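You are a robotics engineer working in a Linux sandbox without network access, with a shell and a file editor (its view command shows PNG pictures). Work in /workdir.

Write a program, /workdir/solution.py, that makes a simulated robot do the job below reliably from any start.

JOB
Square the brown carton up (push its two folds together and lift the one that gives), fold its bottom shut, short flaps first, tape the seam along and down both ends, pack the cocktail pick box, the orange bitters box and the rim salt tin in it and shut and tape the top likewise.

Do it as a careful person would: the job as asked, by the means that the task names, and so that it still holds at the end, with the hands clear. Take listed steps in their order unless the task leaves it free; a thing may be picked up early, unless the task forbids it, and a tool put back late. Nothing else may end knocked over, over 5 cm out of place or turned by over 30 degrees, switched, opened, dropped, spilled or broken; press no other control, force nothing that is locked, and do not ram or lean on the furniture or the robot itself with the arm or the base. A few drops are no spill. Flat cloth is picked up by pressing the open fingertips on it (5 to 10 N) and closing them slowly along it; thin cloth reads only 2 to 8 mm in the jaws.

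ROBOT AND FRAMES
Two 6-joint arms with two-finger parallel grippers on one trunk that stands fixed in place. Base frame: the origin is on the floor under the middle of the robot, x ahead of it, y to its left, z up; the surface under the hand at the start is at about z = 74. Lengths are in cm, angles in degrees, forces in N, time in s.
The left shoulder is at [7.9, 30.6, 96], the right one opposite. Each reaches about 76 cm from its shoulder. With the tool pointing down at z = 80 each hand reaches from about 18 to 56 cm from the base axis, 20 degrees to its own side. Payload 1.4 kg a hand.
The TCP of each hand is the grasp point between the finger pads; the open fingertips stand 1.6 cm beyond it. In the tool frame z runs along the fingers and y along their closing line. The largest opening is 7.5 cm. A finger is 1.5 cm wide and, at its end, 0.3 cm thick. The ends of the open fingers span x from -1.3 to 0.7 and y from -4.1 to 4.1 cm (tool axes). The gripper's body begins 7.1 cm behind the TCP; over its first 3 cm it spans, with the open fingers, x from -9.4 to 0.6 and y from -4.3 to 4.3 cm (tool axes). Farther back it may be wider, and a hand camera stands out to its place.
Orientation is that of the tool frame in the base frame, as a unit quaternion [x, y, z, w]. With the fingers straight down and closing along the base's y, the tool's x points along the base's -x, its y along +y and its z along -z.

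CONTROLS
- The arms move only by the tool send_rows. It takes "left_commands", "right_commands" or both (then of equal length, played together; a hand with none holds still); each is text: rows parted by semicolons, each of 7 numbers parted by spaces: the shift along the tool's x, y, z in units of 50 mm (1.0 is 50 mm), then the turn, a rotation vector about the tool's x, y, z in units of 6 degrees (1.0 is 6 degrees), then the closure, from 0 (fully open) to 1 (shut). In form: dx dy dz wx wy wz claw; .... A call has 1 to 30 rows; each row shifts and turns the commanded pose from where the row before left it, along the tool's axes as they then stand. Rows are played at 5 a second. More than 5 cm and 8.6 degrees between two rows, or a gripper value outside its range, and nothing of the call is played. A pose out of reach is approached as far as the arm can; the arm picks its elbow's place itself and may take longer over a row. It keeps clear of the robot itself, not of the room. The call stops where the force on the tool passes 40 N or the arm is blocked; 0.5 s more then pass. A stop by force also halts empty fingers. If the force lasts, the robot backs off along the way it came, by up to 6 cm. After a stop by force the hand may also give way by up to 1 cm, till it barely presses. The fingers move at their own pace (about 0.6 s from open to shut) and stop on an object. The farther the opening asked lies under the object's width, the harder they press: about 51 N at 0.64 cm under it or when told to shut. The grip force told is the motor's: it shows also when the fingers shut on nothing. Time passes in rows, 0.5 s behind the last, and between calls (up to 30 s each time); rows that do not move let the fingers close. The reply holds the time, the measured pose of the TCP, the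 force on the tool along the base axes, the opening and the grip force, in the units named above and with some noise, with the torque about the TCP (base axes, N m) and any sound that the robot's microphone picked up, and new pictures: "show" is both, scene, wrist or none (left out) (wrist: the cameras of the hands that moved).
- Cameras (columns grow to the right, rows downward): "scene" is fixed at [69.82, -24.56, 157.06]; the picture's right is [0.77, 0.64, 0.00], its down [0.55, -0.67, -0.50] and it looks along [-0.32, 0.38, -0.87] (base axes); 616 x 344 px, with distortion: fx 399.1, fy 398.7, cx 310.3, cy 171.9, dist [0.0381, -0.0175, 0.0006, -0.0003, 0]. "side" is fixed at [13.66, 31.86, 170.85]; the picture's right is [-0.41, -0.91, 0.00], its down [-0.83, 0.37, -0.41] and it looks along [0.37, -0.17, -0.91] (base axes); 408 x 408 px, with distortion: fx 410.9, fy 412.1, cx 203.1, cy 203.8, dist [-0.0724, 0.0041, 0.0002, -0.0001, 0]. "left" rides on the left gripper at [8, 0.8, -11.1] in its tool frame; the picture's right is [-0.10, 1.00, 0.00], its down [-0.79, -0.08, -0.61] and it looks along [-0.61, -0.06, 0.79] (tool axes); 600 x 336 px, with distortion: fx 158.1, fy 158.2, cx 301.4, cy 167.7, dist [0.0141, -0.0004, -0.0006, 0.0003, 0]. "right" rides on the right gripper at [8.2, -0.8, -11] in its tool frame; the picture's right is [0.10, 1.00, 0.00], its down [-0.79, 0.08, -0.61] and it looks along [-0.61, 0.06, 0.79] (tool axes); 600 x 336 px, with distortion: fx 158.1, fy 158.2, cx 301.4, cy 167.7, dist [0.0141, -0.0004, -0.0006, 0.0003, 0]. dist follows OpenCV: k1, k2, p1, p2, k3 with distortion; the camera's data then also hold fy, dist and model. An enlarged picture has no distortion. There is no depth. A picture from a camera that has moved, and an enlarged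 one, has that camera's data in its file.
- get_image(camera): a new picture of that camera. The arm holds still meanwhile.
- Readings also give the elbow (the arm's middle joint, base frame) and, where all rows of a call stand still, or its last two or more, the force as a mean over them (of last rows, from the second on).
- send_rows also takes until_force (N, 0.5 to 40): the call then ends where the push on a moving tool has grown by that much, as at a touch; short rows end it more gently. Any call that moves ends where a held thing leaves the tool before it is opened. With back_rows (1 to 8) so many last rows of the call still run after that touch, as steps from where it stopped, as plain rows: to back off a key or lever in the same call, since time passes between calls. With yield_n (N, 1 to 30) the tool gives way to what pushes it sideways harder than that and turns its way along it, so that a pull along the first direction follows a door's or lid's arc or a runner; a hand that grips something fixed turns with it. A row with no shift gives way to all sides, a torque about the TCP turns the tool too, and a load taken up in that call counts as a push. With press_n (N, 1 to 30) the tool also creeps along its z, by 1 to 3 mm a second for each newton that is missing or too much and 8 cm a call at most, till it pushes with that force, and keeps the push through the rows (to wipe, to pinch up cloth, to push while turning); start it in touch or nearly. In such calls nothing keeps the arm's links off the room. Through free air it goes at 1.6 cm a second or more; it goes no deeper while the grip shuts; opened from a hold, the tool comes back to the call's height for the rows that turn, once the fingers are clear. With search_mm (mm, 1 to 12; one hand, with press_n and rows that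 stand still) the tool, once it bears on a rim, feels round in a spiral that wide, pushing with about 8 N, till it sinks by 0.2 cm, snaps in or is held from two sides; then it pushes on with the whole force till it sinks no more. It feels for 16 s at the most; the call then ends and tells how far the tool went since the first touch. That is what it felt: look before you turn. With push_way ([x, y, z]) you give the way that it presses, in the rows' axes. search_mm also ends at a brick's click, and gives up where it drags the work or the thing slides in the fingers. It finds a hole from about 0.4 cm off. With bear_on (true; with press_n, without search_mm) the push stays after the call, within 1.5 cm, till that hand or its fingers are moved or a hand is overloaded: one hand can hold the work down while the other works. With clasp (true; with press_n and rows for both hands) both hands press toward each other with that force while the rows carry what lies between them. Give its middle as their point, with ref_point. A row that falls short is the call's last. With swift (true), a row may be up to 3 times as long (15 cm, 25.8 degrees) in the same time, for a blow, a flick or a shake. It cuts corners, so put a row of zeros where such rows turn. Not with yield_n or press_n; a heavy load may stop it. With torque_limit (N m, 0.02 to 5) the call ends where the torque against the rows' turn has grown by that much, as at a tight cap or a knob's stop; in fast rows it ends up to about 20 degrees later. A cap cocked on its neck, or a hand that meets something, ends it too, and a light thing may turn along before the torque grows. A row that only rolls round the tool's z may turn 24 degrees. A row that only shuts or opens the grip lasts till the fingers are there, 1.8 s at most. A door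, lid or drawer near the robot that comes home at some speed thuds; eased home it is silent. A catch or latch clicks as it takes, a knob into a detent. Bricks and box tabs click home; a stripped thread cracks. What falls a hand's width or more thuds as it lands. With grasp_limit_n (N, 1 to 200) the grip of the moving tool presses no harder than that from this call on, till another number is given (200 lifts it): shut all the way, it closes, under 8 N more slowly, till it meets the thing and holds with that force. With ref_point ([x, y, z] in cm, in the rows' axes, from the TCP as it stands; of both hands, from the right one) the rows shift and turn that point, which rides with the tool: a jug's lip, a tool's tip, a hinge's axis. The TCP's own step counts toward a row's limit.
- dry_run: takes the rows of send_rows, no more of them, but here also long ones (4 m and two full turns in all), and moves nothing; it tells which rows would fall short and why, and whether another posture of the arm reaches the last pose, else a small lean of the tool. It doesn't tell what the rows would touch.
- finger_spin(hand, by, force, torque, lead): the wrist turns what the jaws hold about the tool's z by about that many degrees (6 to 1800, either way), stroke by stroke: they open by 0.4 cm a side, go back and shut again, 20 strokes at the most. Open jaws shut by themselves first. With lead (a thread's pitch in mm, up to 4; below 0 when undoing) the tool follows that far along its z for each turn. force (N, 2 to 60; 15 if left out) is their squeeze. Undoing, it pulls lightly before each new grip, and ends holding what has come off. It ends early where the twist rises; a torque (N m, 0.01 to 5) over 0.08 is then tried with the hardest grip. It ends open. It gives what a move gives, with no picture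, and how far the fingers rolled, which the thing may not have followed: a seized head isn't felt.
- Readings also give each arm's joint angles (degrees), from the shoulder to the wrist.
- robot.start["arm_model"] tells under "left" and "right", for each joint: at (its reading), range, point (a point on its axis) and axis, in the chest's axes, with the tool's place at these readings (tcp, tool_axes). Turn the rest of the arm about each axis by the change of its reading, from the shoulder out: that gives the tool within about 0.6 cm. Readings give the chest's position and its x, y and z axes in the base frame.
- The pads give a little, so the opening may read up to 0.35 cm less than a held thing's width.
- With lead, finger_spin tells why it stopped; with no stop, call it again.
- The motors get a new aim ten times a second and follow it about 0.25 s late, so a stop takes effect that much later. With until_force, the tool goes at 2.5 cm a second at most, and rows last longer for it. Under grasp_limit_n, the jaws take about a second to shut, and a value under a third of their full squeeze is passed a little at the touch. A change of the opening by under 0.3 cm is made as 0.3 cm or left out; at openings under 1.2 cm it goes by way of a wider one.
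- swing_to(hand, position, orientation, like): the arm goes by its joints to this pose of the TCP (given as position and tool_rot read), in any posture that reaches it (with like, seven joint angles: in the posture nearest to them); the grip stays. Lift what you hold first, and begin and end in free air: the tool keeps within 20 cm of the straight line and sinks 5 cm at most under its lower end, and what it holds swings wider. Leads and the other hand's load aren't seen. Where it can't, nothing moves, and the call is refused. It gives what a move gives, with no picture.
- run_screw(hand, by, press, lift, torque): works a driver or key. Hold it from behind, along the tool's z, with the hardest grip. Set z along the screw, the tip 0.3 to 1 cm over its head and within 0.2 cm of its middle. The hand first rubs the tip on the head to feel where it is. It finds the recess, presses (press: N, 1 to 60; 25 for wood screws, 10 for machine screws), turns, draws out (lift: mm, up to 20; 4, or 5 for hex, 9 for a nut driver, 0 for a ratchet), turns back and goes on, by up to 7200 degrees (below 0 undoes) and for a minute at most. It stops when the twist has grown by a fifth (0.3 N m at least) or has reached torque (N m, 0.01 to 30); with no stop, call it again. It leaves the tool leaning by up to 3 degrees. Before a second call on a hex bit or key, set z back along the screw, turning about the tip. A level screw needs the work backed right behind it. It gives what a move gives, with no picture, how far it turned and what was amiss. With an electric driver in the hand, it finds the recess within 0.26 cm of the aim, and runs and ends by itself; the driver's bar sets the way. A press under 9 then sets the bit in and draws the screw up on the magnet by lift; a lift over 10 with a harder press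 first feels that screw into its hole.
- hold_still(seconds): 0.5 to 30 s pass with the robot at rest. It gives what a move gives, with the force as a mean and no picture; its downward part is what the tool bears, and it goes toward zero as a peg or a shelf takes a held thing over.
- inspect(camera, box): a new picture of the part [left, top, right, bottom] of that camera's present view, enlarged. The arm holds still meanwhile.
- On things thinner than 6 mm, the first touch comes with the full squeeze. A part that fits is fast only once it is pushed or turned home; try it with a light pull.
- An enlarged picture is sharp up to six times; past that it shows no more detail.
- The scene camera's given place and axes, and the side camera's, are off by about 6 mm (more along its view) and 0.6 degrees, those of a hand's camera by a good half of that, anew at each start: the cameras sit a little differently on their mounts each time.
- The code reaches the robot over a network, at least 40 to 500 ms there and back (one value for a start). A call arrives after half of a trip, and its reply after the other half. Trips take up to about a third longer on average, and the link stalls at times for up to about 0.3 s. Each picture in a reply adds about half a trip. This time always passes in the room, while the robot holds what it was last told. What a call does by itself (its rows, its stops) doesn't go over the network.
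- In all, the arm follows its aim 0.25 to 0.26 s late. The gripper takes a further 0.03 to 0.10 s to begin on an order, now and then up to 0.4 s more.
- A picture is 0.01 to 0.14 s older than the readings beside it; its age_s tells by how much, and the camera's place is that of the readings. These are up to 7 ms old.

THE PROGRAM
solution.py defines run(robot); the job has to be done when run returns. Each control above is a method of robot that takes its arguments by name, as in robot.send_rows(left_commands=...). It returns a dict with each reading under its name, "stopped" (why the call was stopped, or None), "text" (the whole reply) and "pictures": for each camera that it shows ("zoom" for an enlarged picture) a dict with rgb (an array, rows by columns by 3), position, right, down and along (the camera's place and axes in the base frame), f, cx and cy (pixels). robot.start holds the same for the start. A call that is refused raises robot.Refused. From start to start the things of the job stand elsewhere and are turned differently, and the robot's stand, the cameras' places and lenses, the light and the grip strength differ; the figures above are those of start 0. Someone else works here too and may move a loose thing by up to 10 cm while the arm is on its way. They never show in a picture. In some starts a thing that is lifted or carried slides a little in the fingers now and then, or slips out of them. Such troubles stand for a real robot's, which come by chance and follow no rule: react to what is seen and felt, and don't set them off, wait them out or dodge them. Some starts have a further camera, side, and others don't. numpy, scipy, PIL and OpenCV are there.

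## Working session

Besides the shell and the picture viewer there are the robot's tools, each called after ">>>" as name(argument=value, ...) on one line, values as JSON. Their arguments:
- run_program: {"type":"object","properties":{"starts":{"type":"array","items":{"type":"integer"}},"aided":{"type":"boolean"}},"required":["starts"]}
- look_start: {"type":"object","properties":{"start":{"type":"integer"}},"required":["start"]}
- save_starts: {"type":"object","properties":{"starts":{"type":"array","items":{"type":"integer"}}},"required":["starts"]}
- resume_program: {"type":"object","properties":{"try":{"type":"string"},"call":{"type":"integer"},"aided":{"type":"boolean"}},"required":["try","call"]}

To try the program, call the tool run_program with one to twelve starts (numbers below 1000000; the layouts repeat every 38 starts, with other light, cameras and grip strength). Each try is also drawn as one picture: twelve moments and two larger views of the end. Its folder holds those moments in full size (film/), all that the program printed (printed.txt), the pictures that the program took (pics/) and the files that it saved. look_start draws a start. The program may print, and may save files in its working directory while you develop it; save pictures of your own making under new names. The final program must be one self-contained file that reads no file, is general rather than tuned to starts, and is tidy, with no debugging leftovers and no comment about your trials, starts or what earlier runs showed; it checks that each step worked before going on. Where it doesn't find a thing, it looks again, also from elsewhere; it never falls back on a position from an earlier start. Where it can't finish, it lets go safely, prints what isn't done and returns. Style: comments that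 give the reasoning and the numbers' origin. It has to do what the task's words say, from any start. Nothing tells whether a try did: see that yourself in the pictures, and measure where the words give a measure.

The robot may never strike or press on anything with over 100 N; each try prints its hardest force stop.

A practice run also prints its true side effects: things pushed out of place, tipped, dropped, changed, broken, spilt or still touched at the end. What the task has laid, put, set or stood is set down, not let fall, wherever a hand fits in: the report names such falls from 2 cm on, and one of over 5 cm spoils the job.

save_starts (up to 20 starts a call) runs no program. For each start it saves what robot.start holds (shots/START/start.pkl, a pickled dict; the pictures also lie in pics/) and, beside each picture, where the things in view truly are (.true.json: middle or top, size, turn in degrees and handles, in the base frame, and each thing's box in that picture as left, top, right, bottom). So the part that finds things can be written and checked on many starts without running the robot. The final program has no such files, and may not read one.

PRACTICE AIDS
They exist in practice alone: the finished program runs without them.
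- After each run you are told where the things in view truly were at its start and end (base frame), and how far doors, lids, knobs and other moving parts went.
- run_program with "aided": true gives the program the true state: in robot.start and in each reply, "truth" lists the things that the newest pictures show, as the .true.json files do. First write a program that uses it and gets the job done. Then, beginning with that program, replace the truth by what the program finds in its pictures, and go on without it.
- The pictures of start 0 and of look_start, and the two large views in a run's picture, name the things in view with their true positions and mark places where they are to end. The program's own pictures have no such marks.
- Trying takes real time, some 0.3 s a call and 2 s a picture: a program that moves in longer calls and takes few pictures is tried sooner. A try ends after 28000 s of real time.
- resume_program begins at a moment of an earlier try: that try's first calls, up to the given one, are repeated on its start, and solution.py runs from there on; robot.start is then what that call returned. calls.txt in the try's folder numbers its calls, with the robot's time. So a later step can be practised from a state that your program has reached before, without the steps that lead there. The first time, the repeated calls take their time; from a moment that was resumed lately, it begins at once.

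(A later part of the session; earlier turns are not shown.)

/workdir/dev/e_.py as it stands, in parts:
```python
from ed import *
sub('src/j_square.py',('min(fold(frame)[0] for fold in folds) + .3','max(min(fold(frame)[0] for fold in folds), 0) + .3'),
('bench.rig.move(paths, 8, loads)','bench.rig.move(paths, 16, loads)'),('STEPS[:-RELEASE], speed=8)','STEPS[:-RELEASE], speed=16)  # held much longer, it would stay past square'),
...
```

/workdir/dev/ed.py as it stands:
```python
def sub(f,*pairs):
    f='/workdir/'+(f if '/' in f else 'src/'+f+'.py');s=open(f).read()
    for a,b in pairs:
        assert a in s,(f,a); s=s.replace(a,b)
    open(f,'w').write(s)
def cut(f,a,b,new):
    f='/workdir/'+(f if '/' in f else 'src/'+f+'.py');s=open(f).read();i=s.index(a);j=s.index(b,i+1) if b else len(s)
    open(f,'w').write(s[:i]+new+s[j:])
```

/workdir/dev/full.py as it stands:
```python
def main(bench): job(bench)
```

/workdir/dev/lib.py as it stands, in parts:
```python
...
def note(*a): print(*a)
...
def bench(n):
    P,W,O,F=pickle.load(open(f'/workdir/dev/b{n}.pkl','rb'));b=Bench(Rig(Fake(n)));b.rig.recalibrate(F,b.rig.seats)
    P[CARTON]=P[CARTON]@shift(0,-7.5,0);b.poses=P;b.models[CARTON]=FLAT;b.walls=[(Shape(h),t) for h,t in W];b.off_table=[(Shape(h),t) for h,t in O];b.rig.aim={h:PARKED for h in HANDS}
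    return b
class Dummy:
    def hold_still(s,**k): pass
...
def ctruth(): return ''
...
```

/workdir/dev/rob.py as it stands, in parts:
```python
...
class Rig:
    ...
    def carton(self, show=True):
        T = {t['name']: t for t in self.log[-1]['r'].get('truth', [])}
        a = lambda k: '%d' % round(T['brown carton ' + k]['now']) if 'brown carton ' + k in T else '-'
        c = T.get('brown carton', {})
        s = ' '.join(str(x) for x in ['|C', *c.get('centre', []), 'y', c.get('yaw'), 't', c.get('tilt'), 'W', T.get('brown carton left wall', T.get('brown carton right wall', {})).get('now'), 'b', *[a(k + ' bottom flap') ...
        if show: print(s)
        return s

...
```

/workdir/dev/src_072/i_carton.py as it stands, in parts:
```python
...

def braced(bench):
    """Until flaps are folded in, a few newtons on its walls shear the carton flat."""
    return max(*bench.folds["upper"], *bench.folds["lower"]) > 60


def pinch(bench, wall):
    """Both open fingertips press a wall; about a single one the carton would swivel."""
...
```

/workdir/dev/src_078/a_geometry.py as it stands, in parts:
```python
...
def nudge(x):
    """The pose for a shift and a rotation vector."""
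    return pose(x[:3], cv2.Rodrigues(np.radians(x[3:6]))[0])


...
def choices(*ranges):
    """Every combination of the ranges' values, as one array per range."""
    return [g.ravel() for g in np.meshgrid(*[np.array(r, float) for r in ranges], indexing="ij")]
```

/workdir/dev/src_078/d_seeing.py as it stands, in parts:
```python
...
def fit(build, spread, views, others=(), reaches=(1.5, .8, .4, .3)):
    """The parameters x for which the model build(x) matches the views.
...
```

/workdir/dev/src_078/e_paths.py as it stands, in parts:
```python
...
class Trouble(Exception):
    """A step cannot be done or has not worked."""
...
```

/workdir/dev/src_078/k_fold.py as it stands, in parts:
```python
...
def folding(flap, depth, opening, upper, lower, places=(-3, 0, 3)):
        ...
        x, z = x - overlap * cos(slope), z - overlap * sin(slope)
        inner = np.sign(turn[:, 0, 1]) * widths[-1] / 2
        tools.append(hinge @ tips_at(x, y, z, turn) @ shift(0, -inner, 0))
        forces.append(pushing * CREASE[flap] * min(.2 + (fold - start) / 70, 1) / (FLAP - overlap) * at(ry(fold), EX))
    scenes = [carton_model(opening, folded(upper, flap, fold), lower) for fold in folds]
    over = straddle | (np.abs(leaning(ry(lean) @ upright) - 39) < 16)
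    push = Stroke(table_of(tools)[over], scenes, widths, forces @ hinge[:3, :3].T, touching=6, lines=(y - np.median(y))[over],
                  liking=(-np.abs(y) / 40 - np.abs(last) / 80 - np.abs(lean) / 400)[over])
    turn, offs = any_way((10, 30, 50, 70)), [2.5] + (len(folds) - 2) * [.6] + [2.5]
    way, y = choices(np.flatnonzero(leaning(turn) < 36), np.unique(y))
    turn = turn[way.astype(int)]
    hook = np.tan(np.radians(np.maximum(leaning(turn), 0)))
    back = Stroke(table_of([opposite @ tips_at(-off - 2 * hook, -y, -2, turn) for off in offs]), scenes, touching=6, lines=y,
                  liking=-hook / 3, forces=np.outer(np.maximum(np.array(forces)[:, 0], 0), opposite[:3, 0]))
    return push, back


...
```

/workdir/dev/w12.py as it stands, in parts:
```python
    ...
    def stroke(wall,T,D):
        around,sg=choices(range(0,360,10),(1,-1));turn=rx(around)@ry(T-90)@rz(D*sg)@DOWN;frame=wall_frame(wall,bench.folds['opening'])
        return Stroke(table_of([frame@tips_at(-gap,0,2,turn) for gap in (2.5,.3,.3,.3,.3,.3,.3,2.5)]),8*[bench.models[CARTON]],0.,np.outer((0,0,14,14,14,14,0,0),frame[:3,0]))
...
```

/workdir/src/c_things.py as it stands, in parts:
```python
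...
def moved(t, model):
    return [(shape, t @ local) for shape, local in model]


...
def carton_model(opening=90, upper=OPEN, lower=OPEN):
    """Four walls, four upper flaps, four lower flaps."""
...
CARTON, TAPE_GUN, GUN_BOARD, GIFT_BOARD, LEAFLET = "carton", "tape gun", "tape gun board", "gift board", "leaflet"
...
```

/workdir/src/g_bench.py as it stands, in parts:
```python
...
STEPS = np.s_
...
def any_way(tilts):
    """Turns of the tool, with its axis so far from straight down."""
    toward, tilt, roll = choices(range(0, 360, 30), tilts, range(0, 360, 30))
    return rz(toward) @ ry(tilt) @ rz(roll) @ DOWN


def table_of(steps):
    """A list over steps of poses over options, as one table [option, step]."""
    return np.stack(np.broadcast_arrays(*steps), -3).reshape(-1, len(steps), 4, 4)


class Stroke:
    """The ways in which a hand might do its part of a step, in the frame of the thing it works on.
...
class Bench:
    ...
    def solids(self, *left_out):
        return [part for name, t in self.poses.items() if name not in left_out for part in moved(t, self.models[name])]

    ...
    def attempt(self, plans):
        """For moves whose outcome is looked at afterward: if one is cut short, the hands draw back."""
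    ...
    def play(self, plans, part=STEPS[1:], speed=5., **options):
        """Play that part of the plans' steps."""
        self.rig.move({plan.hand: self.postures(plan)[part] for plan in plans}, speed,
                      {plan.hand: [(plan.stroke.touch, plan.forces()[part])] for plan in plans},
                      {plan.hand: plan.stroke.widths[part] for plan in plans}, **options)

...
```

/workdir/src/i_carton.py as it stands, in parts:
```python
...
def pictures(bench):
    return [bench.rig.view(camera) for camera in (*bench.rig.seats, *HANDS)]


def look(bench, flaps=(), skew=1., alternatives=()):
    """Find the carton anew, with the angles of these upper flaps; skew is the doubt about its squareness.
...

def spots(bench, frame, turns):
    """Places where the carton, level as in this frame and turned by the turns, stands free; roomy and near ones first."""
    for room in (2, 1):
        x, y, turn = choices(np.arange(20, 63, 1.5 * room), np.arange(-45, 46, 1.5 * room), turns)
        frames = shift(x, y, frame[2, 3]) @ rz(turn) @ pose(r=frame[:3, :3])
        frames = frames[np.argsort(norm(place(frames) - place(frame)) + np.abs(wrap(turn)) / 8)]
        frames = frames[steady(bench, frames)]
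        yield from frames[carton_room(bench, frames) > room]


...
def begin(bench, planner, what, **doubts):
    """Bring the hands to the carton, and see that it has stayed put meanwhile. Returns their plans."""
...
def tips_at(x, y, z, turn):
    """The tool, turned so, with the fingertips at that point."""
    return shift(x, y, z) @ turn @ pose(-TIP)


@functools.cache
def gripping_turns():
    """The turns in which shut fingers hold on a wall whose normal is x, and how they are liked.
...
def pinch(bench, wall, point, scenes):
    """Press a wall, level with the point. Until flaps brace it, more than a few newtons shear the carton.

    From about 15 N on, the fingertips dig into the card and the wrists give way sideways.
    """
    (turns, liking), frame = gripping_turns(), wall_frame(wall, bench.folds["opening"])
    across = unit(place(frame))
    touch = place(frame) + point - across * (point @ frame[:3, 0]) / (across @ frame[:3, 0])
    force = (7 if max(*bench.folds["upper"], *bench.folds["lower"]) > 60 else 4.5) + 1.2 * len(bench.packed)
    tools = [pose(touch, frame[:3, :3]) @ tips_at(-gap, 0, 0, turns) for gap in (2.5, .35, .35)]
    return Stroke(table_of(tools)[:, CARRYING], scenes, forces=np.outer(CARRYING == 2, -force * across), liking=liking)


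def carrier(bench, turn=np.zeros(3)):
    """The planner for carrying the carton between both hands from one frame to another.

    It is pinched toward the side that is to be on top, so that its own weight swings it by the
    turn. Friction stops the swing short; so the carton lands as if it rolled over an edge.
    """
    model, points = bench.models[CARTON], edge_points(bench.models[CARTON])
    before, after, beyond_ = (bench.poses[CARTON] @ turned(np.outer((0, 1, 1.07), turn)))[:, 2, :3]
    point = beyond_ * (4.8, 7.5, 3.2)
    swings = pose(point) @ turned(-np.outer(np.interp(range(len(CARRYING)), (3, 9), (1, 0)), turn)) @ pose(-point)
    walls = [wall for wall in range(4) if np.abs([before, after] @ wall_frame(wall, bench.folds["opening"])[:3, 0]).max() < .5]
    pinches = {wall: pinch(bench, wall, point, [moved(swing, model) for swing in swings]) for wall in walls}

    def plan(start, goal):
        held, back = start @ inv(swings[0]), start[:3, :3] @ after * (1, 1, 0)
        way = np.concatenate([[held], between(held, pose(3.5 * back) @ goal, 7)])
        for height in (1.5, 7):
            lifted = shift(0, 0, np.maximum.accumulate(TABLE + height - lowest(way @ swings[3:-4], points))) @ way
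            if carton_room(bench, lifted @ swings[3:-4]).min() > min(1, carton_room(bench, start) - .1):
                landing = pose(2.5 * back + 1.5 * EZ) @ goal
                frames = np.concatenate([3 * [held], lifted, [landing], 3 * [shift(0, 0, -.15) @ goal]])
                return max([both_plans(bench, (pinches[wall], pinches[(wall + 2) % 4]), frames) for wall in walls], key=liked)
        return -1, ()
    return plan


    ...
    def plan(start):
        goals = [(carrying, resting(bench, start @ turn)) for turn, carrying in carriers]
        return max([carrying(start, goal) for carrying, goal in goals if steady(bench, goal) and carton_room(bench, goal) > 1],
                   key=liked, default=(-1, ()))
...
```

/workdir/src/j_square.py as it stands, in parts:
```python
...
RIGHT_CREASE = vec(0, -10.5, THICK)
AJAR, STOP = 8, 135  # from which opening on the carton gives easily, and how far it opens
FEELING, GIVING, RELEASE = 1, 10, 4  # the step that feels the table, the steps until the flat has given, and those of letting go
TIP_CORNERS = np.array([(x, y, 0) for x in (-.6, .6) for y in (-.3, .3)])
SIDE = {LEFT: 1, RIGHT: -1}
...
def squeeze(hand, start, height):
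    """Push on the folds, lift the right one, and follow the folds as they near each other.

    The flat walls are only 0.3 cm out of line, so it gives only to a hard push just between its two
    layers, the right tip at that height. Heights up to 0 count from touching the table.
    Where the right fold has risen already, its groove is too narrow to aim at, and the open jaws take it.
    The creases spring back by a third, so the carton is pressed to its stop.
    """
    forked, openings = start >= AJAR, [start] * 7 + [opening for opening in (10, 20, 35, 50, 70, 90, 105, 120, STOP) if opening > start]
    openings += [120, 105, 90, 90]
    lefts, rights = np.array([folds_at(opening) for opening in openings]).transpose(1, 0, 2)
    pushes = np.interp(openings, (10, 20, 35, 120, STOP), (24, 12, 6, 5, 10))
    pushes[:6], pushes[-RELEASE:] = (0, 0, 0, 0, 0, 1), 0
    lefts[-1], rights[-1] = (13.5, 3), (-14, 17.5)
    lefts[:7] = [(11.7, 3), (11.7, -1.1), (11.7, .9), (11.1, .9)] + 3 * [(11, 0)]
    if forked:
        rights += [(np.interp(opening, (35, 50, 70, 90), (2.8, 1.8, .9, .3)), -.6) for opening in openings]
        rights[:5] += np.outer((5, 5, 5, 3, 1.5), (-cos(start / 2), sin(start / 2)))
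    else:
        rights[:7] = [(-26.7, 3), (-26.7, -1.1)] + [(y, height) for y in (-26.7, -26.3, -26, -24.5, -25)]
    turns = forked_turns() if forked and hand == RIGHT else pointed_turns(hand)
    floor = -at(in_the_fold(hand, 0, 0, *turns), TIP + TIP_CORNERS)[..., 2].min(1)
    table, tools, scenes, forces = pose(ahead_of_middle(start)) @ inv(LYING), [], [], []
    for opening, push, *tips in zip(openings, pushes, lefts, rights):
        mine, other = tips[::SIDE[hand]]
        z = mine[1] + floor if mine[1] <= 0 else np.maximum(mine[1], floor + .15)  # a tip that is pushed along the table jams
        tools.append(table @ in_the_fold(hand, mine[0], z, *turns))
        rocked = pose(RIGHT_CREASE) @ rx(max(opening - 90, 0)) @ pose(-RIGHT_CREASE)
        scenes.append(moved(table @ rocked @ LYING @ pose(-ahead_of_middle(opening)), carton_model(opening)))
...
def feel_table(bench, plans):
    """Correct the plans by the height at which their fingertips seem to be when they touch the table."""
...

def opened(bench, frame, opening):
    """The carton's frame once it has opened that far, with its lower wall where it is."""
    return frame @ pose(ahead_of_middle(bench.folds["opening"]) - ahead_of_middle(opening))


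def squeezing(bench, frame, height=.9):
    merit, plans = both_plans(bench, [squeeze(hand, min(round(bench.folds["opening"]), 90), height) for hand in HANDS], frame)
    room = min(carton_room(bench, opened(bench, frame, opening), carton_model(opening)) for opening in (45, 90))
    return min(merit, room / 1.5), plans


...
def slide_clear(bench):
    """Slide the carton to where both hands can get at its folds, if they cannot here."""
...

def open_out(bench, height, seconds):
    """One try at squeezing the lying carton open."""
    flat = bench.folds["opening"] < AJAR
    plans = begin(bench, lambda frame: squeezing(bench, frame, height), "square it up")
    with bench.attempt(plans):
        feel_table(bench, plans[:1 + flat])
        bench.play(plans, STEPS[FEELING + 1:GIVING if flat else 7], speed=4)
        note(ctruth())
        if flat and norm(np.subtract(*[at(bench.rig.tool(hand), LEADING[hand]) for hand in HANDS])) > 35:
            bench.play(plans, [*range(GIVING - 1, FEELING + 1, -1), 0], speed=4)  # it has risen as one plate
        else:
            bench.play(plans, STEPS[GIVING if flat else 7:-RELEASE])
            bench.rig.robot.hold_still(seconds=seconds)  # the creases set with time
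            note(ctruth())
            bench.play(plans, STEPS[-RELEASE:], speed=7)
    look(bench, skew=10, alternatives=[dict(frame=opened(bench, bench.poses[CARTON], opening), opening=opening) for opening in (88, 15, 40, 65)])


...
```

```bash
cd /workdir && sed -n '/^class Outline/,$p' src/d_seeing.py; cd dev; ./G 078_start30 400 | sed -n '/== s1/,/== s3/p' | cut -c1-170 | sed -n '4,22p'
```

```text
class Outline:
    """Points on the edges at which a view should show a model against another colour."""

    def __init__(self, view, model, others=()):
        self.view, eye, rows = view, place(view.eye), []
        for i, (shape, t) in enumerate(model):
            if shape.colour is None:
                continue
            sight = unit((eye - place(t)) @ t[:3, :3] - shape.points)
            rim = dot(sight, shape.face_a) * dot(sight, shape.face_b) < 0
            local, out = shape.points[rim], unit(np.cross(sight, shape.ways)[rim])
            out *= np.sign(dot(out, (shape.face_a + shape.face_b)[rim]))[:, None]
            rows.append(np.column_stack([np.full(len(local), i), local, at(t, local), out @ t[:3, :3].T,
                                         shape.ways[rim] @ t[:3, :3].T, np.tile(shape.colour, (len(local), 1))]))
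        rows = np.concatenate(rows)
        points, out = rows[:, 4:7], rows[:, 7:10]
        solids = list(model) + list(others)
        keep = view.shows(points + .05 * out, solids)
        for colour in {shape.colour for shape, _ in model} - {None}:
            alike = [(shape, t) for shape, t in solids if shape.colour == colour]
            mine = keep & (rows[:, 13:] == colour).all(1)
            for step in (.2, .8):
                keep[mine] &= np.isinf(first_hit(eye, (points + step * out)[mine] - eye, alike))
        part, self.local, self.points, self.out, ways, self.colour = np.split(rows[keep], (1, 4, 7, 10, 13), 1)
        self.part = part[:, 0].astype(int)
        self.pixels = view.project(self.points)
        along = unit(view.project(self.points + .05 * ways) - self.pixels)
        self.normal = along[:, ::-1] * (1, -1)
        scale = dot(view.project(self.points + .05 * self.out) - self.pixels, self.normal) / .05
        self.normal *= np.sign(scale)[:, None]
        self.scale = np.abs(scale)  # pixels per cm
        self.found = np.zeros(len(self.part), bool)

    def match(self, reach):
        """Move each pixel, by up to reach cm along its normal, to where the model's colour ends."""
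        if not len(self.part):
            return self
        view, index = self.view, np.arange(len(self.part))
        blur = np.maximum(1.2, .1 * self.scale)[:, None] * self.normal
        steps = np.linspace(-1, 1, 41) * np.maximum(reach * self.scale, 1.5)[:, None]
        line = self.pixels[:, None] + steps[..., None] * self.normal[:, None]
        inside, outside = [norm(view.read(view.chroma, line + s * blur[:, None]) - self.colour[:, None])
                           / norm(self.colour)[:, None] for s in (-1.4, 1.4)]
        contrast = np.minimum(outside, 1) - np.maximum(inside, .15)
        best = (contrast * (1 - .35 * np.abs(np.linspace(-1, 1, 41)))).argmax(1)
        self.found = contrast[index, best] > .2
        # Chromaticity leans toward the brighter side, so the exact place is that of the raw colours' step.
        fine = np.linspace(-2.2, 2.2, 23)
        pixels = line[index, best]
        for _ in range(2):
            profile = view.read(view.rgb, pixels[:, None] + fine[:, None] * blur[:, None])
            tint = dot(np.diff(profile), self.colour[:, None])
            rise = np.maximum(np.diff(tint, axis=1), 0) ** 2 + 1e-9
            pixels = pixels + blur * (rise @ (fine[1:] - .1) / rise.sum(1))[:, None]
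        self.pixels = pixels
        return self

    def misses(self, model, eye=None):
        """How far, in cm, the model's edges lie from the pixels that were found."""
        t = np.array([t for _, t in model])[self.part]
        points = (t[:, :3, :3] @ self.local[..., None])[..., 0] + place(t)
        return (dot(self.view.project(points, eye) - self.pixels, self.normal) / self.scale)[self.found]


def solve(misses, x, spread, scale, noise=.15):
    """One robust Gauss-Newton step. x is expected near 0, within spread; misses beyond scale fade out."""
    e = misses(x)
    slopes = np.array([(misses(x + d) - e) / .01 for d in .01 * np.eye(len(x))]).T
    prior, step = np.diag((noise / np.asarray(spread, float)) ** 2), 0 * x
    for widen in (3, 2, 1.4, 1, 1, 1):
        weight = 1 / (1 + ((e + slopes @ step) / (scale * widen)) ** 2) ** 2
        step = -np.linalg.solve(slopes.T @ (slopes * weight[:, None]) + prior, slopes.T @ (weight * e) + prior @ x)
    return x + step


def fit(build, spread, views, others=(), reaches=(1.5, .8, .4, .3)):
    """The parameters x for which the model build(x) matches the views.

    Also returns the share and the number of the outline's points that agree to 2 mm.
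    """
    x = np.zeros(len(spread))
    for reach in reaches:
        outlines = [Outline(view, build(x), others).match(reach) for view in views]

        def misses(x):
            model = build(x)
            return np.concatenate([outline.misses(model) for outline in outlines])

        x = solve(misses, x, spread, reach / 2)
    agreed = int((np.abs(misses(x)) < .2).sum())
    return x, agreed / max(1, sum(len(outline.part) for outline in outlines)), agreed


def ground(middle, radius, height):
    """A square table of points, 1 cm apart, at one height."""
    steps = np.arange(-radius, radius + 1.)
    return np.stack(np.broadcast_arrays(middle[0] + steps[:, None], middle[1] + steps, height), -1)


def chart(views, points, colour, others=()):
    """How much of the colour the views show at the points, on average; a little where none sees."""
    total, count = .1, .3
    for view in views:
        seen = view.shows(points, others)
        total, count = total + seen * likeness(view.read(view.chroma, view.project(points)), colour), count + seen
    return total / count


def guesses(model, views, middle, radius, turns, others=(), count=4):
    """Poses around the middle at which level slices through a model have its colours, and the rim has not."""
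    size = int(max(norm(at(t, shape.points)[:, :2]).max() for shape, t in model if shape.colour)) + 4
    slices = {(shape.colour, round(at(t, shape.points)[:, 2].max())): at(t, shape.points)[:, 2].max()
              for shape, t in model if shape.colour}
    scores = 0
    for (colour, _), height in slices.items():
        found = chart(views, ground(middle, radius + size, middle[2] + height), colour, others)
        alike = [part for part in model if part[0].colour == colour]
        layer = []
        for turn in turns:
            distance = gaps(ground((0, 0), size, height), moved(rz(turn), alike))
            inside, rim = distance < .5, (distance > 1.2) & (distance < 3.2)
            stencil = inside / inside.sum() - rim / rim.sum()
            layer.append(cv2.filter2D(found, -1, stencil * np.sqrt(inside.sum()))[size:-size, size:-size])
        scores = scores + np.array(layer)
    poses = []
    for _ in range(count):
        k, i, j = np.unravel_index(scores.argmax(), scores.shape)
        poses.append(pose(middle + vec(i - radius, j - radius, 0)) @ rz(turns[k]))
        scores[np.abs(wrap(np.array(turns) - turns[k])) < 25, max(i - 3, 0):i + 4, max(j - 3, 0):j + 4] = -np.inf
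    return poses


def slid(t, x):
    """The pose t, shifted by x[:2] and turned by x[2] on the table."""
    return pose(place(t) + (x[0], x[1], 0), rz(x[2])[:3, :3] @ t[:3, :3])


def find(model, views, middle, radius, turns, others=()):
    """The best pose for a thing that lies somewhere around the middle, and the share of its outline that agrees."""
    results = []
    for guess in guesses(model, views, middle, radius, turns, others):
        x, share, count = fit(lambda x: moved(slid(guess, x), model), (2, 2, 10), views, others)
        results.append((count / (count / max(share, .01) + 15), slid(guess, x)))
        if results[-1][0] > .7:
            break
    return max(results, key=first)[::-1]
79 felt left 0.01 [-4.6, 3.4, 7.3]
79 felt right 0.02 [-6.9, -5.5, 11.7]
80 BLOCKED stopped in row 19 (left hand): the force on the tool passed its limit at 40 N (the readings are from after the stop); the commanded pose is now the measured on
82 mend left [ 0.1 0.5 -0.1] [ 2.2 0.6 -0.2]
84 mend right [-0. -0.8 -0.9] [-2.6 -1.7 0.5]
89 look [9.3 1.7 8.8 3.2 2.5] [-0.5 0.8] 1.99 [] 0.4 |C 44.3 10.3 74.2 y -93.0 t 0 W 2 b 0 0 0 0 t 0 - - -
89 square it up 1.00 
90 mend left [-0.3 -0.1 -0.3] [-0.7 0. -0.4]
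96 look [9.2] [-0. -0.] 2.54 [] 0.4 |C 44.3 10.3 74.2 y -93.0 t 0 W 2 b 0 0 - 0 t 0 0 - 0
101 felt left 0.03 [-2.4, 2.7, 7.1]
101 felt right 0.01 [-4.5, -5.3, 8.9]
103 |C 44.2 10.4 74.2 y -94.0 t 0 W 32 b 0 0 0 0 t 0 0 0 0
106 |C 44.3 8.1 81.9 y -93.0 t 47 W 135 b 0 0 0 0 t 0 0 0 0
111 look [1.1 7. 0.6 2.2 7. ] [-0.6 7.4] 89.89 [] 0.4 |C 43.4 10.3 74.2 y -92.0 t 0 W 90 b 0 0 0 0 t 0 0 0 0
111 == s2 fold its bottom shut 245s cpu 12
111 carry it 1.00 
112 mend left [0.4 0.1 0.2] [ 0.4 -0.1 0. ]
118 look [7.7] [-0. -0.] 89.46 [] 0.5 |C 43.4 10.3 74.2 y -92.0 t 0 W 90 b 0 0 0 0 t 0 0 0 0
119 |C 43.4 10.3 74.2 y -92.0 t 0 W 89 b 0 0 0 0 t 0 0 0 0
```

```bash
cd /workdir/dev; ./G 078_start30 400 | sed -n '/== s2/,/== s3/p' | cut -c1-150 | sed -n '6,16p'; ./Y 078_start30 119 123;  ./C 078_start30 119 123; ./C 078_start30 80 80;for r in 075 078; do for d in ../runs/${r}_*; do n=$(basename $d); echo -n "$n: "; sed -n '/== s2 /,/fold it/p' $d/log.txt 2>/dev/null | grep -oE ' W [0-9]+|carry it' | tr -d '\n' | sed 's/ W//g; s/carry it/ |/g'; echo; done; done
```

```text
121 |C 32.4 11.2 89.5 y -94.0 t 100 W 87 b 0 0 0 0 t 0 0 0 4
127 look [8.6 0.7] [-2. 0.4] 79.38 [] 0.5 |C 33.8 12.1 86.6 y -90.0 t 90 W 79 b 0 0 0 0 t 0 0 0 1
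127 fold it 0.66 
135 look [8.5] [0.1 0. ] 78.93 [] 0.5 |C 33.8 12.1 86.6 y -90.0 t 90 W 79 b 0 0 0 0 t 0 0 0 1
137 follow 2 [0.1 0. ] [0.2 0. ] |C 33.8 11.9 86.6 y -90.0 t 90 W 79 b 0 2 0 0 t 0 0 0 1
138 follow 3 [0.1 0.1] [0.2 0.5] |C 33.6 12.1 86.6 y -88.0 t 90 W 78 b 0 9 0 0 t 0 0 0 1
139 follow 4 [0.1 0.2] [0.4 0.8] |C 31.6 13.4 86.6 y -74.0 t 90 W 64 b 0 8 0 -2 t 0 0 0 1
140 follow 5 [0.3 0.3] [0.3 1. ] |C 29.6 13.4 86.6 y -61.0 t 90 W 57 b 0 4 0 -2 t 0 0 0 0
141 follow 6 [0.3 0.5] [0.3 1.6] |C 29.6 14.0 86.6 y -58.0 t 90 W 52 b 0 4 0 -2 t 0 0 0 0
142 follow 7 [0.3 1.1] [0.5 2.1] |C 29.5 14.4 86.6 y -57.0 t 90 W 50 b 0 3 0 -2 t 0 0 0 0
143 follow 8 [0.2 1.5] [0.5 2.5] |C 29.6 14.9 86.6 y -55.0 t 90 W 48 b 0 5 0 -2 t 0 0 0 0
119 mid [43.4 10.2 81.9] up [1. 0. 0.] [-0.5 11.3  3.6] [ -0.7 -10.6   3.7] w [40.2 21.6 81.4] [39.3 -0.3 81.2] F1,5,0 F0,-4,0
120 mid [39.4 10.2 90.2] up [-0.2 -0.1  1. ] [-1.  11.2  4.1] [ -0.2 -10.5   2.7] w [39.9 21.6 93.6] [39.2 -0.2 93.7] F0,5,0 F0,-4,1
121 mid [39.9 10.2 88.1] up [-0.2 -0.   1. ] [-0.9 11.3  3.9] [ -0.2 -10.6   2.8] w [40.5 21.6 91.7] [39.5 -0.2 91.3] F-1,5,2 F0,-4,1
122 mid [41.7 10.5 87.7] up [-0.2  0.   1. ] [ 0.3 11.1  2.8] [ -0.1 -10.6   2.7] w [43.1 21.6 90.3] [41.8 -0.  90.3] F-2,5,2 F-3,-5,2
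123 mid [41.4 10.7 86.6] up [0. 0. 1.] [ 1.7 13.2  3.4] [  0.8 -13.3   2.9] w [43.1 23.9 90. ] [42.2 -2.6 89.5] F-2,-1,0 F1,1,0
119 40.2,21.6,81.4 F1,5,0 39.3,-0.3,81.2 F0,-4,0 C 43.4,10.3,74.2 y-92.0 t0 W89 
120 39.9,21.6,93.6 F0,5,0 39.2,-0.2,93.7 F0,-4,1 C 31.9,10.7,91.7 y-93.0 t101 W90 
121 40.5,21.6,91.7 F-1,5,2 39.5,-0.2,91.3 F0,-4,1 C 32.4,11.2,89.5 y-94.0 t100 W87 
122 43.1,21.6,90.3 F-2,5,2 41.8,-0.0,90.3 F-3,-5,2 C 34.4,12.2,89.4 y-92.0 t103 W79 
123 43.1,23.9,90.0 F-2,-1,0 42.2,-2.6,89.5 F1,1,0 C 33.8,12.1,86.6 y-90.0 t90 W79 
80 45.9,20.9,74.5 F-1,6,5 43.6,-15.3,75.1 F0,0,0 C 44.8,10.2,74.2 y-93.0 t0 W2 row 19 (left h
075_start21:  | 89 89 98 94
075_start26:  | 90 89 89 79
075_start27:  | 90 90 90 91
075_start29:  | 89 90 92 90
075_start30:  | 90 87 85 84
075_start31:  | 89 92 99 95
078_start19:  | 89 92 96 90 | 90 102 105 98
078_start26:  | 89 90 91 80
078_start30:  | 90 89 87 79
078_start32:  | 90 88 83 81
078_start33:  | 89 90 90 89
078_start34:  | 89 89 86 83 | 83 83 83 83
078_start36:  | 89 89 89 90
078_start37:  | 90 89 96 92
```

```bash
cd /workdir/dev; ./Y 078_start30 137 140 | cut -c1-100; for r in 075 078; do for d in ../runs/${r}_*; do n=$(basename $d); echo -n "$n: "; sed -n '/== s2 /,/fold it/p' $d/log.txt 2>/dev/null | grep -E '^[0-9]+ \|C' | sed -n 2p | grep -oE ' t [0-9]+ W' | tr -d '\n'; echo -n "  folds W:";  sed -n '/== s2 /,/== s3/p' $d/log.txt | sed -n '/fold it/,$p' | grep -E '^[0-9]+ (\|C|look)' | grep -oE ' W [0-9]+' | tr -d '\nW'; echo -n '  s4:'; sed -n '/== s4 /,/== s5/p' $d/log.txt | grep -E '^[0-9]+ \|C' | grep -oE ' t [0-9]+ W' | tr -d '\nW'; echo; done; done | tr -s ' '
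```

```text
137 mid [41.3 10.5 86.6] up [-0.  0.  1.] [-4.5 12.6  2.8] [ -5.4 -12.5   8.7] w [36.8 23.  89.4] [3
138 mid [41.2 10.8 86.6] up [-0.  0.  1.] [-3.9 12.3  2.8] [ -5.4 -11.7   8.6] w [36.9 23.  89.4] [3
139 mid [39.1 12.1 86.6] up [-0.  0.  1.] [ 0.7 11.2  2.7] [ -5.5 -10.5   8.6] w [36.9 23.1 89.3] [3
140 mid [37.2 13.  86.6] up [-0.  0.  1.] [4.2 9.  2.8] [ -6.1 -10.    8.1] w [36.6 22.9 89.4] [36.7
075_start21: t 99 W folds W: 89 89 98 94 94 90 90 90 88 87 87 88 87 87 88 88 s4: t 90 t 91 t 90 t 171 t 180 t 146 
075_start26: t 98 W folds W: 90 89 89 79 79 84 87 87 88 87 87 88 88 88 89 89 s4: t 91 t 178 t 180 t 179 t 180 t 87 
075_start27: t 95 W folds W: 90 90 90 91 91 88 88 88 90 92 92 92 90 88 88 88 88 88 87 87 s4: t 90 t 89 t 90 t 171 t 179 t 90 
075_start29: t 90 W folds W: 89 90 92 90 90 88 87 87 87 87 87 88 88 88 88 87 s4: t 90 t 90 t 91 t 171 t 179 t 86 
075_start30: t 104 W folds W: 90 87 85 84 84 86 87 87 87 87 87 89 89 89 87 87 s4: t 91 t 175 t 179 t 87 
075_start31: t 98 W folds W: 89 92 99 95 95 91 89 89 88 87 87 88 88 88 88 88 s4: t 90 t 174 t 180 t 155 t 180 t 84 
078_start19: t 4 W folds W: 89 92 96 90 90 102 105 98 98 91 88 88 87 87 87 87 88 87 87 88 87 87 87 87 s4: t 90 t 90 t 90 t 172 t 180 t 81 
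078_start26: t 97 W folds W: 89 90 91 80 80 85 87 87 88 87 87 87 87 87 87 87 s4: t 90 t 89 t 91 t 170 t 180 t 153 t 180 t 59 
078_start30: t 100 W folds W: 90 89 87 79 79 57 55 66 66 62 62 63 64 63 63 68 68 64 64 62 56 64 64 87 87 87 87 87 87 87 87 87 87 87 87 87 87 87 87 87 s4: t 90 t 90 t 90 t 169 t 179 t 86 
078_start32: t 96 W folds W: 90 88 83 81 81 85 87 87 87 87 87 87 88 88 87 87 s4: t 90 t 11 t 0 t 97 
078_start33: t 90 W folds W: 89 90 90 89 89 88 87 87 87 87 88 88 88 87 87 87 87 87 s4: t 90 t 91 t 90 t 173 t 180 t 83 
078_start34: t 102 W folds W: 89 89 86 83 83 83 83 83 83 86 87 87 87 87 87 87 s4: t 90 t 89 t 90 t 170 t 180 t 85 
078_start36: t 83 W folds W: 89 89 89 90 90 88 88 88 88 87 87 88 87 87 87 87 s4: t 90 t 90 t 90 t 168 t 179 t 153 t 180 t 129 
078_start37: t 93 W folds W: 90 89 96 92 92 90 89 89 88 87 87 88 87 88 88 s4: t 90 t 91 t 90 t 171 t 180 t 81 
```

```bash
cd /workdir/dev && cat > e_tmp.py <<'E'
from ed import *
sub('i_carton',('''def spots(bench''','''def braced(bench):
    """Until flaps are folded in, a few newtons shear the carton."""
    return max(*bench.folds["upper"], *bench.folds["lower"]) > 60


def spots(bench'''),
('''    """Press a wall, level with the point. Until flaps brace it, more than a few newtons shear the carton.

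    From about 15 N on, the fingertips dig into the card and the wrists give way sideways.
    """
''','''    """Press a wall, level with the point. From about 15 N on, the tips dig into the card and the wrists give way sideways."""
'''),
('''(7 if max(*bench.folds["upper"], *bench.folds["lower"]) > 60 else 4.5)''','''(7 if braced(bench) else 4.5)'''),
('''(0, 1, 1.07), turn''','''(0, 1, 1.07 if braced(bench) else .97), turn'''))
cut('k_fold','    turn, offs = any_way((10, 30, 50, 70))','    return push, back','''    (turns, liking), offs = gripping_turns(), [2.5] + (len(folds) - 2) * [.5] + [2.5]
    way, y = choices(range(len(turns)), np.unique(y))
    back = Stroke(table_of([opposite @ tips_at(-off, -y, -1.7, turns[way.astype(int)]) for off in offs]), scenes, lines=y,
                  liking=liking[way.astype(int)], forces=np.outer(np.maximum(np.array(forces)[:, 0], 0), opposite[:3, 0]))
''')
sub('j_square',('''AJAR, STOP = 8, 135  # from which opening on the carton gives easily, and how far it opens
FEELING, GIVING, RELEASE = 1, 10, 4  # the step that feels the table, the steps until the flat has given, and those of letting go
''','''BLUNT, STOP = 48, 135  # from which opening on a fold is too blunt to wedge in open jaws, and how far the carton opens
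FEELING, SETTING, RELEASE = 1, 7, 4  # the step that feels the table, the steps that set the tips in the folds, and those of letting go
'''),
('''@functools.cache
def squeeze(hand, start, height):''','''def stages(start):
    return [opening for opening in (10, 20, 35, 50, 70, 90, 105, 120, STOP) if opening > start + 3]


@functools.cache
def squeeze(hand, start, higher):'''),
('''    layers, the right tip at that height. Heights up to 0 count from touching the table.
    Where the right fold has risen already, its groove is too narrow to aim at, and the open jaws take it.
''','''    layers. The right tip is set so much higher than its fold should be. Once that has given, it is lifted ahead
    of its arc, so that the carton hangs between the tips and both push straight into their grooves.
    Heights up to 0 count from touching the table. A blunt right fold is taken by the open jaws.
'''),
('''    forked, openings = start >= AJAR, [start] * 7 + [opening for opening in (10, 20, 35, 50, 70, 90, 105, 120, STOP) if opening > start]
    openings += [120, 105, 90, 90]
''','''    forked, openings = start >= BLUNT, SETTING * [start] + stages(start) + [120, 105, 90, 90]
'''),
('''(10, 20, 35, 120, STOP), (24, 12, 6, 5, 10))''','''(10, 20, 35, 120, STOP), (np.interp(start, (3, 8), (24, 13)), 10, 6, 5, 10))'''),
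('''    pushes[:6], pushes''','''    pushes[:SETTING - 1], pushes'''),
('''    lefts[:7] =''','''    lefts[:SETTING] ='''),
('''(35, 50, 70, 90), (2.8, 1.8, .9, .3)''','''(50, 70, 90), (1.8, .9, .3)'''),
('''        rights[:7] = [(-26.7, 3), (-26.7, -1.1)] + [(y, height) for y in (-26.7, -26.3, -26, -24.5, -25)]
''','''        rights[:, 1] += np.interp(openings, (start + 8, start + 18, 70, 90), (0, 1, 1.2, 0))
        rights[:SETTING] = [(-26.7, 3), (-26.7, -1.1)] + [rights[0] + (y, higher) for y in (-1.2, -.8, -.5, 1, .5)]
'''),
('''def squeezing(bench, frame, height=.9):''','''def squeezing(bench, frame, higher=0.):'''),
('''90), height) for''','''90), higher) for'''))
cut('j_square','def open_out(',None,'''def has_opened(bench, opening):
    """Tell whether the carton is seen to be about that far open between the tips."""
    def model(x):
        return moved(opened(bench, bench.poses[CARTON], opening + x[6]) @ nudge(x), carton_model(opening + x[6]))

    x, share, _ = fit(model, (1, 2, 2, 5, 4, 4, 8), pictures(bench), bench.solids(CARTON), (2.5, 1.5, .8, .4, .3))
    note('opened', opening, share, x, ctruth())
    return share > .4 and abs(x[6]) < 18


def open_out(bench, higher, seconds):
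    """One try at squeezing the lying carton open. If it rises as one plate or a tip slips off, it is lowered again."""
    openings = stages(min(round(bench.folds["opening"]), 90))
    plans = begin(bench, lambda frame: squeezing(bench, frame, higher), "square it up", skew=.01)
    with bench.attempt(plans):
        feel_table(bench, [plan for plan in plans if not plan.stroke.widths.any()])
        bench.play(plans, STEPS[FEELING + 1:SETTING], speed=4, rest=0)
        for step, opening in enumerate(openings, SETTING):
            bench.play(plans, [step], rest=0)
            if opening in (35, 70) and not has_opened(bench, opening):
                bench.play(plans, [*range(step, FEELING, -1), 0], speed=4)
                break
        else:
            bench.rig.robot.hold_still(seconds=seconds)  # the creases set with time
            note(ctruth())
            bench.play(plans, STEPS[-RELEASE:], speed=7)
    look(bench, skew=10, alternatives=[dict(frame=opened(bench, bench.poses[CARTON], opening), opening=opening) for opening in (88, 15, 40, 65)])


def square_up(bench):
    seconds = 3
    for higher in (0, .2, 0, -.2, .1, -.35, .4, -.1):
        if bench.folds["opening"] < 50:
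            slide_clear(bench)
        open_out(bench, higher, seconds)
        if bench.folds["opening"] > 80:
            return
        if bench.folds["opening"] > 65:
            seconds = min(3 * seconds, 30)
    raise Trouble("the carton does not open")
''')
E
python3 e_tmp.py; (timeout 575 python3 t21.py 0 > /tmp/d0.txt & timeout 575 python3 t21.py 1 > /tmp/d1.txt; wait) ; cat /tmp/d0.txt /tmp/d1.txt | cut -c1-200 | sed 's/carries //; s/fetches //' | sort -n | tr '\n' ';'
```

```text
0 7 1  34s;1 8 1  41s;2 6 2  37s;3 7 3  43s;4 7 2  46s;5 8 1 carry .36 42s;6 6 1  56s;7 9 1  29s;8 9 1  38s;9 0 0 s1 TTHE HANDS CANNOT GET AT THE CARTON TO SQUARE begin<sq 6s;10 9 1  32s;11 6 1  50s;12 4 1 s3 TTHE HANDS CANNOT GET AT THE TAPE GUN reach_for<tape_seam 16s;13 7 1  53s;14 8 2  34s;15 6 1 carry .34 45s;16 10 1 tape .39 47s;17 7 1  45s;18 8 1  56s;19 9 3  35s;20 9 1  35s;21 9 1  35s;22 12 4  39s;23 9 1  31s;24 9 2  32s;26 9 2  47s;27 9 1  28s;28 10 4  33s;
```

```bash
cd /workdir/dev && cat > e_tmp.py <<'E'
from ed import *
sub('j_square',('''def opened(bench, frame, opening):''','''def gape(bench):
    """The carton's opening, for planning. It comes pressed flat to 2 degrees."""
    return 2 if bench.folds["opening"] < 3 else min(bench.folds["opening"], 90)


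def opened(bench, frame, opening):'''),
('''min(round(bench.folds["opening"]), 90)''','gape(bench)'),('''round(bench.folds["opening"])''','gape(bench)'),
('''    openings = stages(gape(bench))
''',''),
('''        bench.play(plans, STEPS[FEELING + 1:SETTING], speed=4, rest=0)
        for step, opening in enumerate(openings, SETTING):
            bench.play(plans, [step], rest=0)
            if opening in (35, 70) and not has_opened(bench, opening):
''','''        for (done, _), (step, opening) in itertools.pairwise([(FEELING, 0)] + halts):
            bench.play(plans, STEPS[done + 1:step + 1], speed=4.5)
            if opening < STOP and not has_opened(bench, opening):
'''),
('''    plans = begin(bench, lambda frame: squeezing''','''    halts = [(step, opening) for step, opening in enumerate(stages(gape(bench)), SETTING) if opening in (35, 70, STOP)]
    plans = begin(bench, lambda frame: squeezing'''))
E
python3 e_tmp.py; Q=2 python3 t21.py 0 5; ./B full.py; cat S
```

```text
5 carries 0 fetches 0  1s
#!/bin/bash
# S run: one short summary per start
for d in /workdir/runs/$1*; do echo "$(basename $d): $(grep '== s' $d/log.txt | awk '{printf "%s@%s ", $3, $1}') $(grep '== s' $d/log.txt | tail -1 | grep -o '[0-9]*s cpu.*')"; grep "MISHAP\|BLOCKED\|GAVE\|DONE\|FAIL\|False" $d/log.txt | cut -c1-${2:-150} | head -${3:-4}; done
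```

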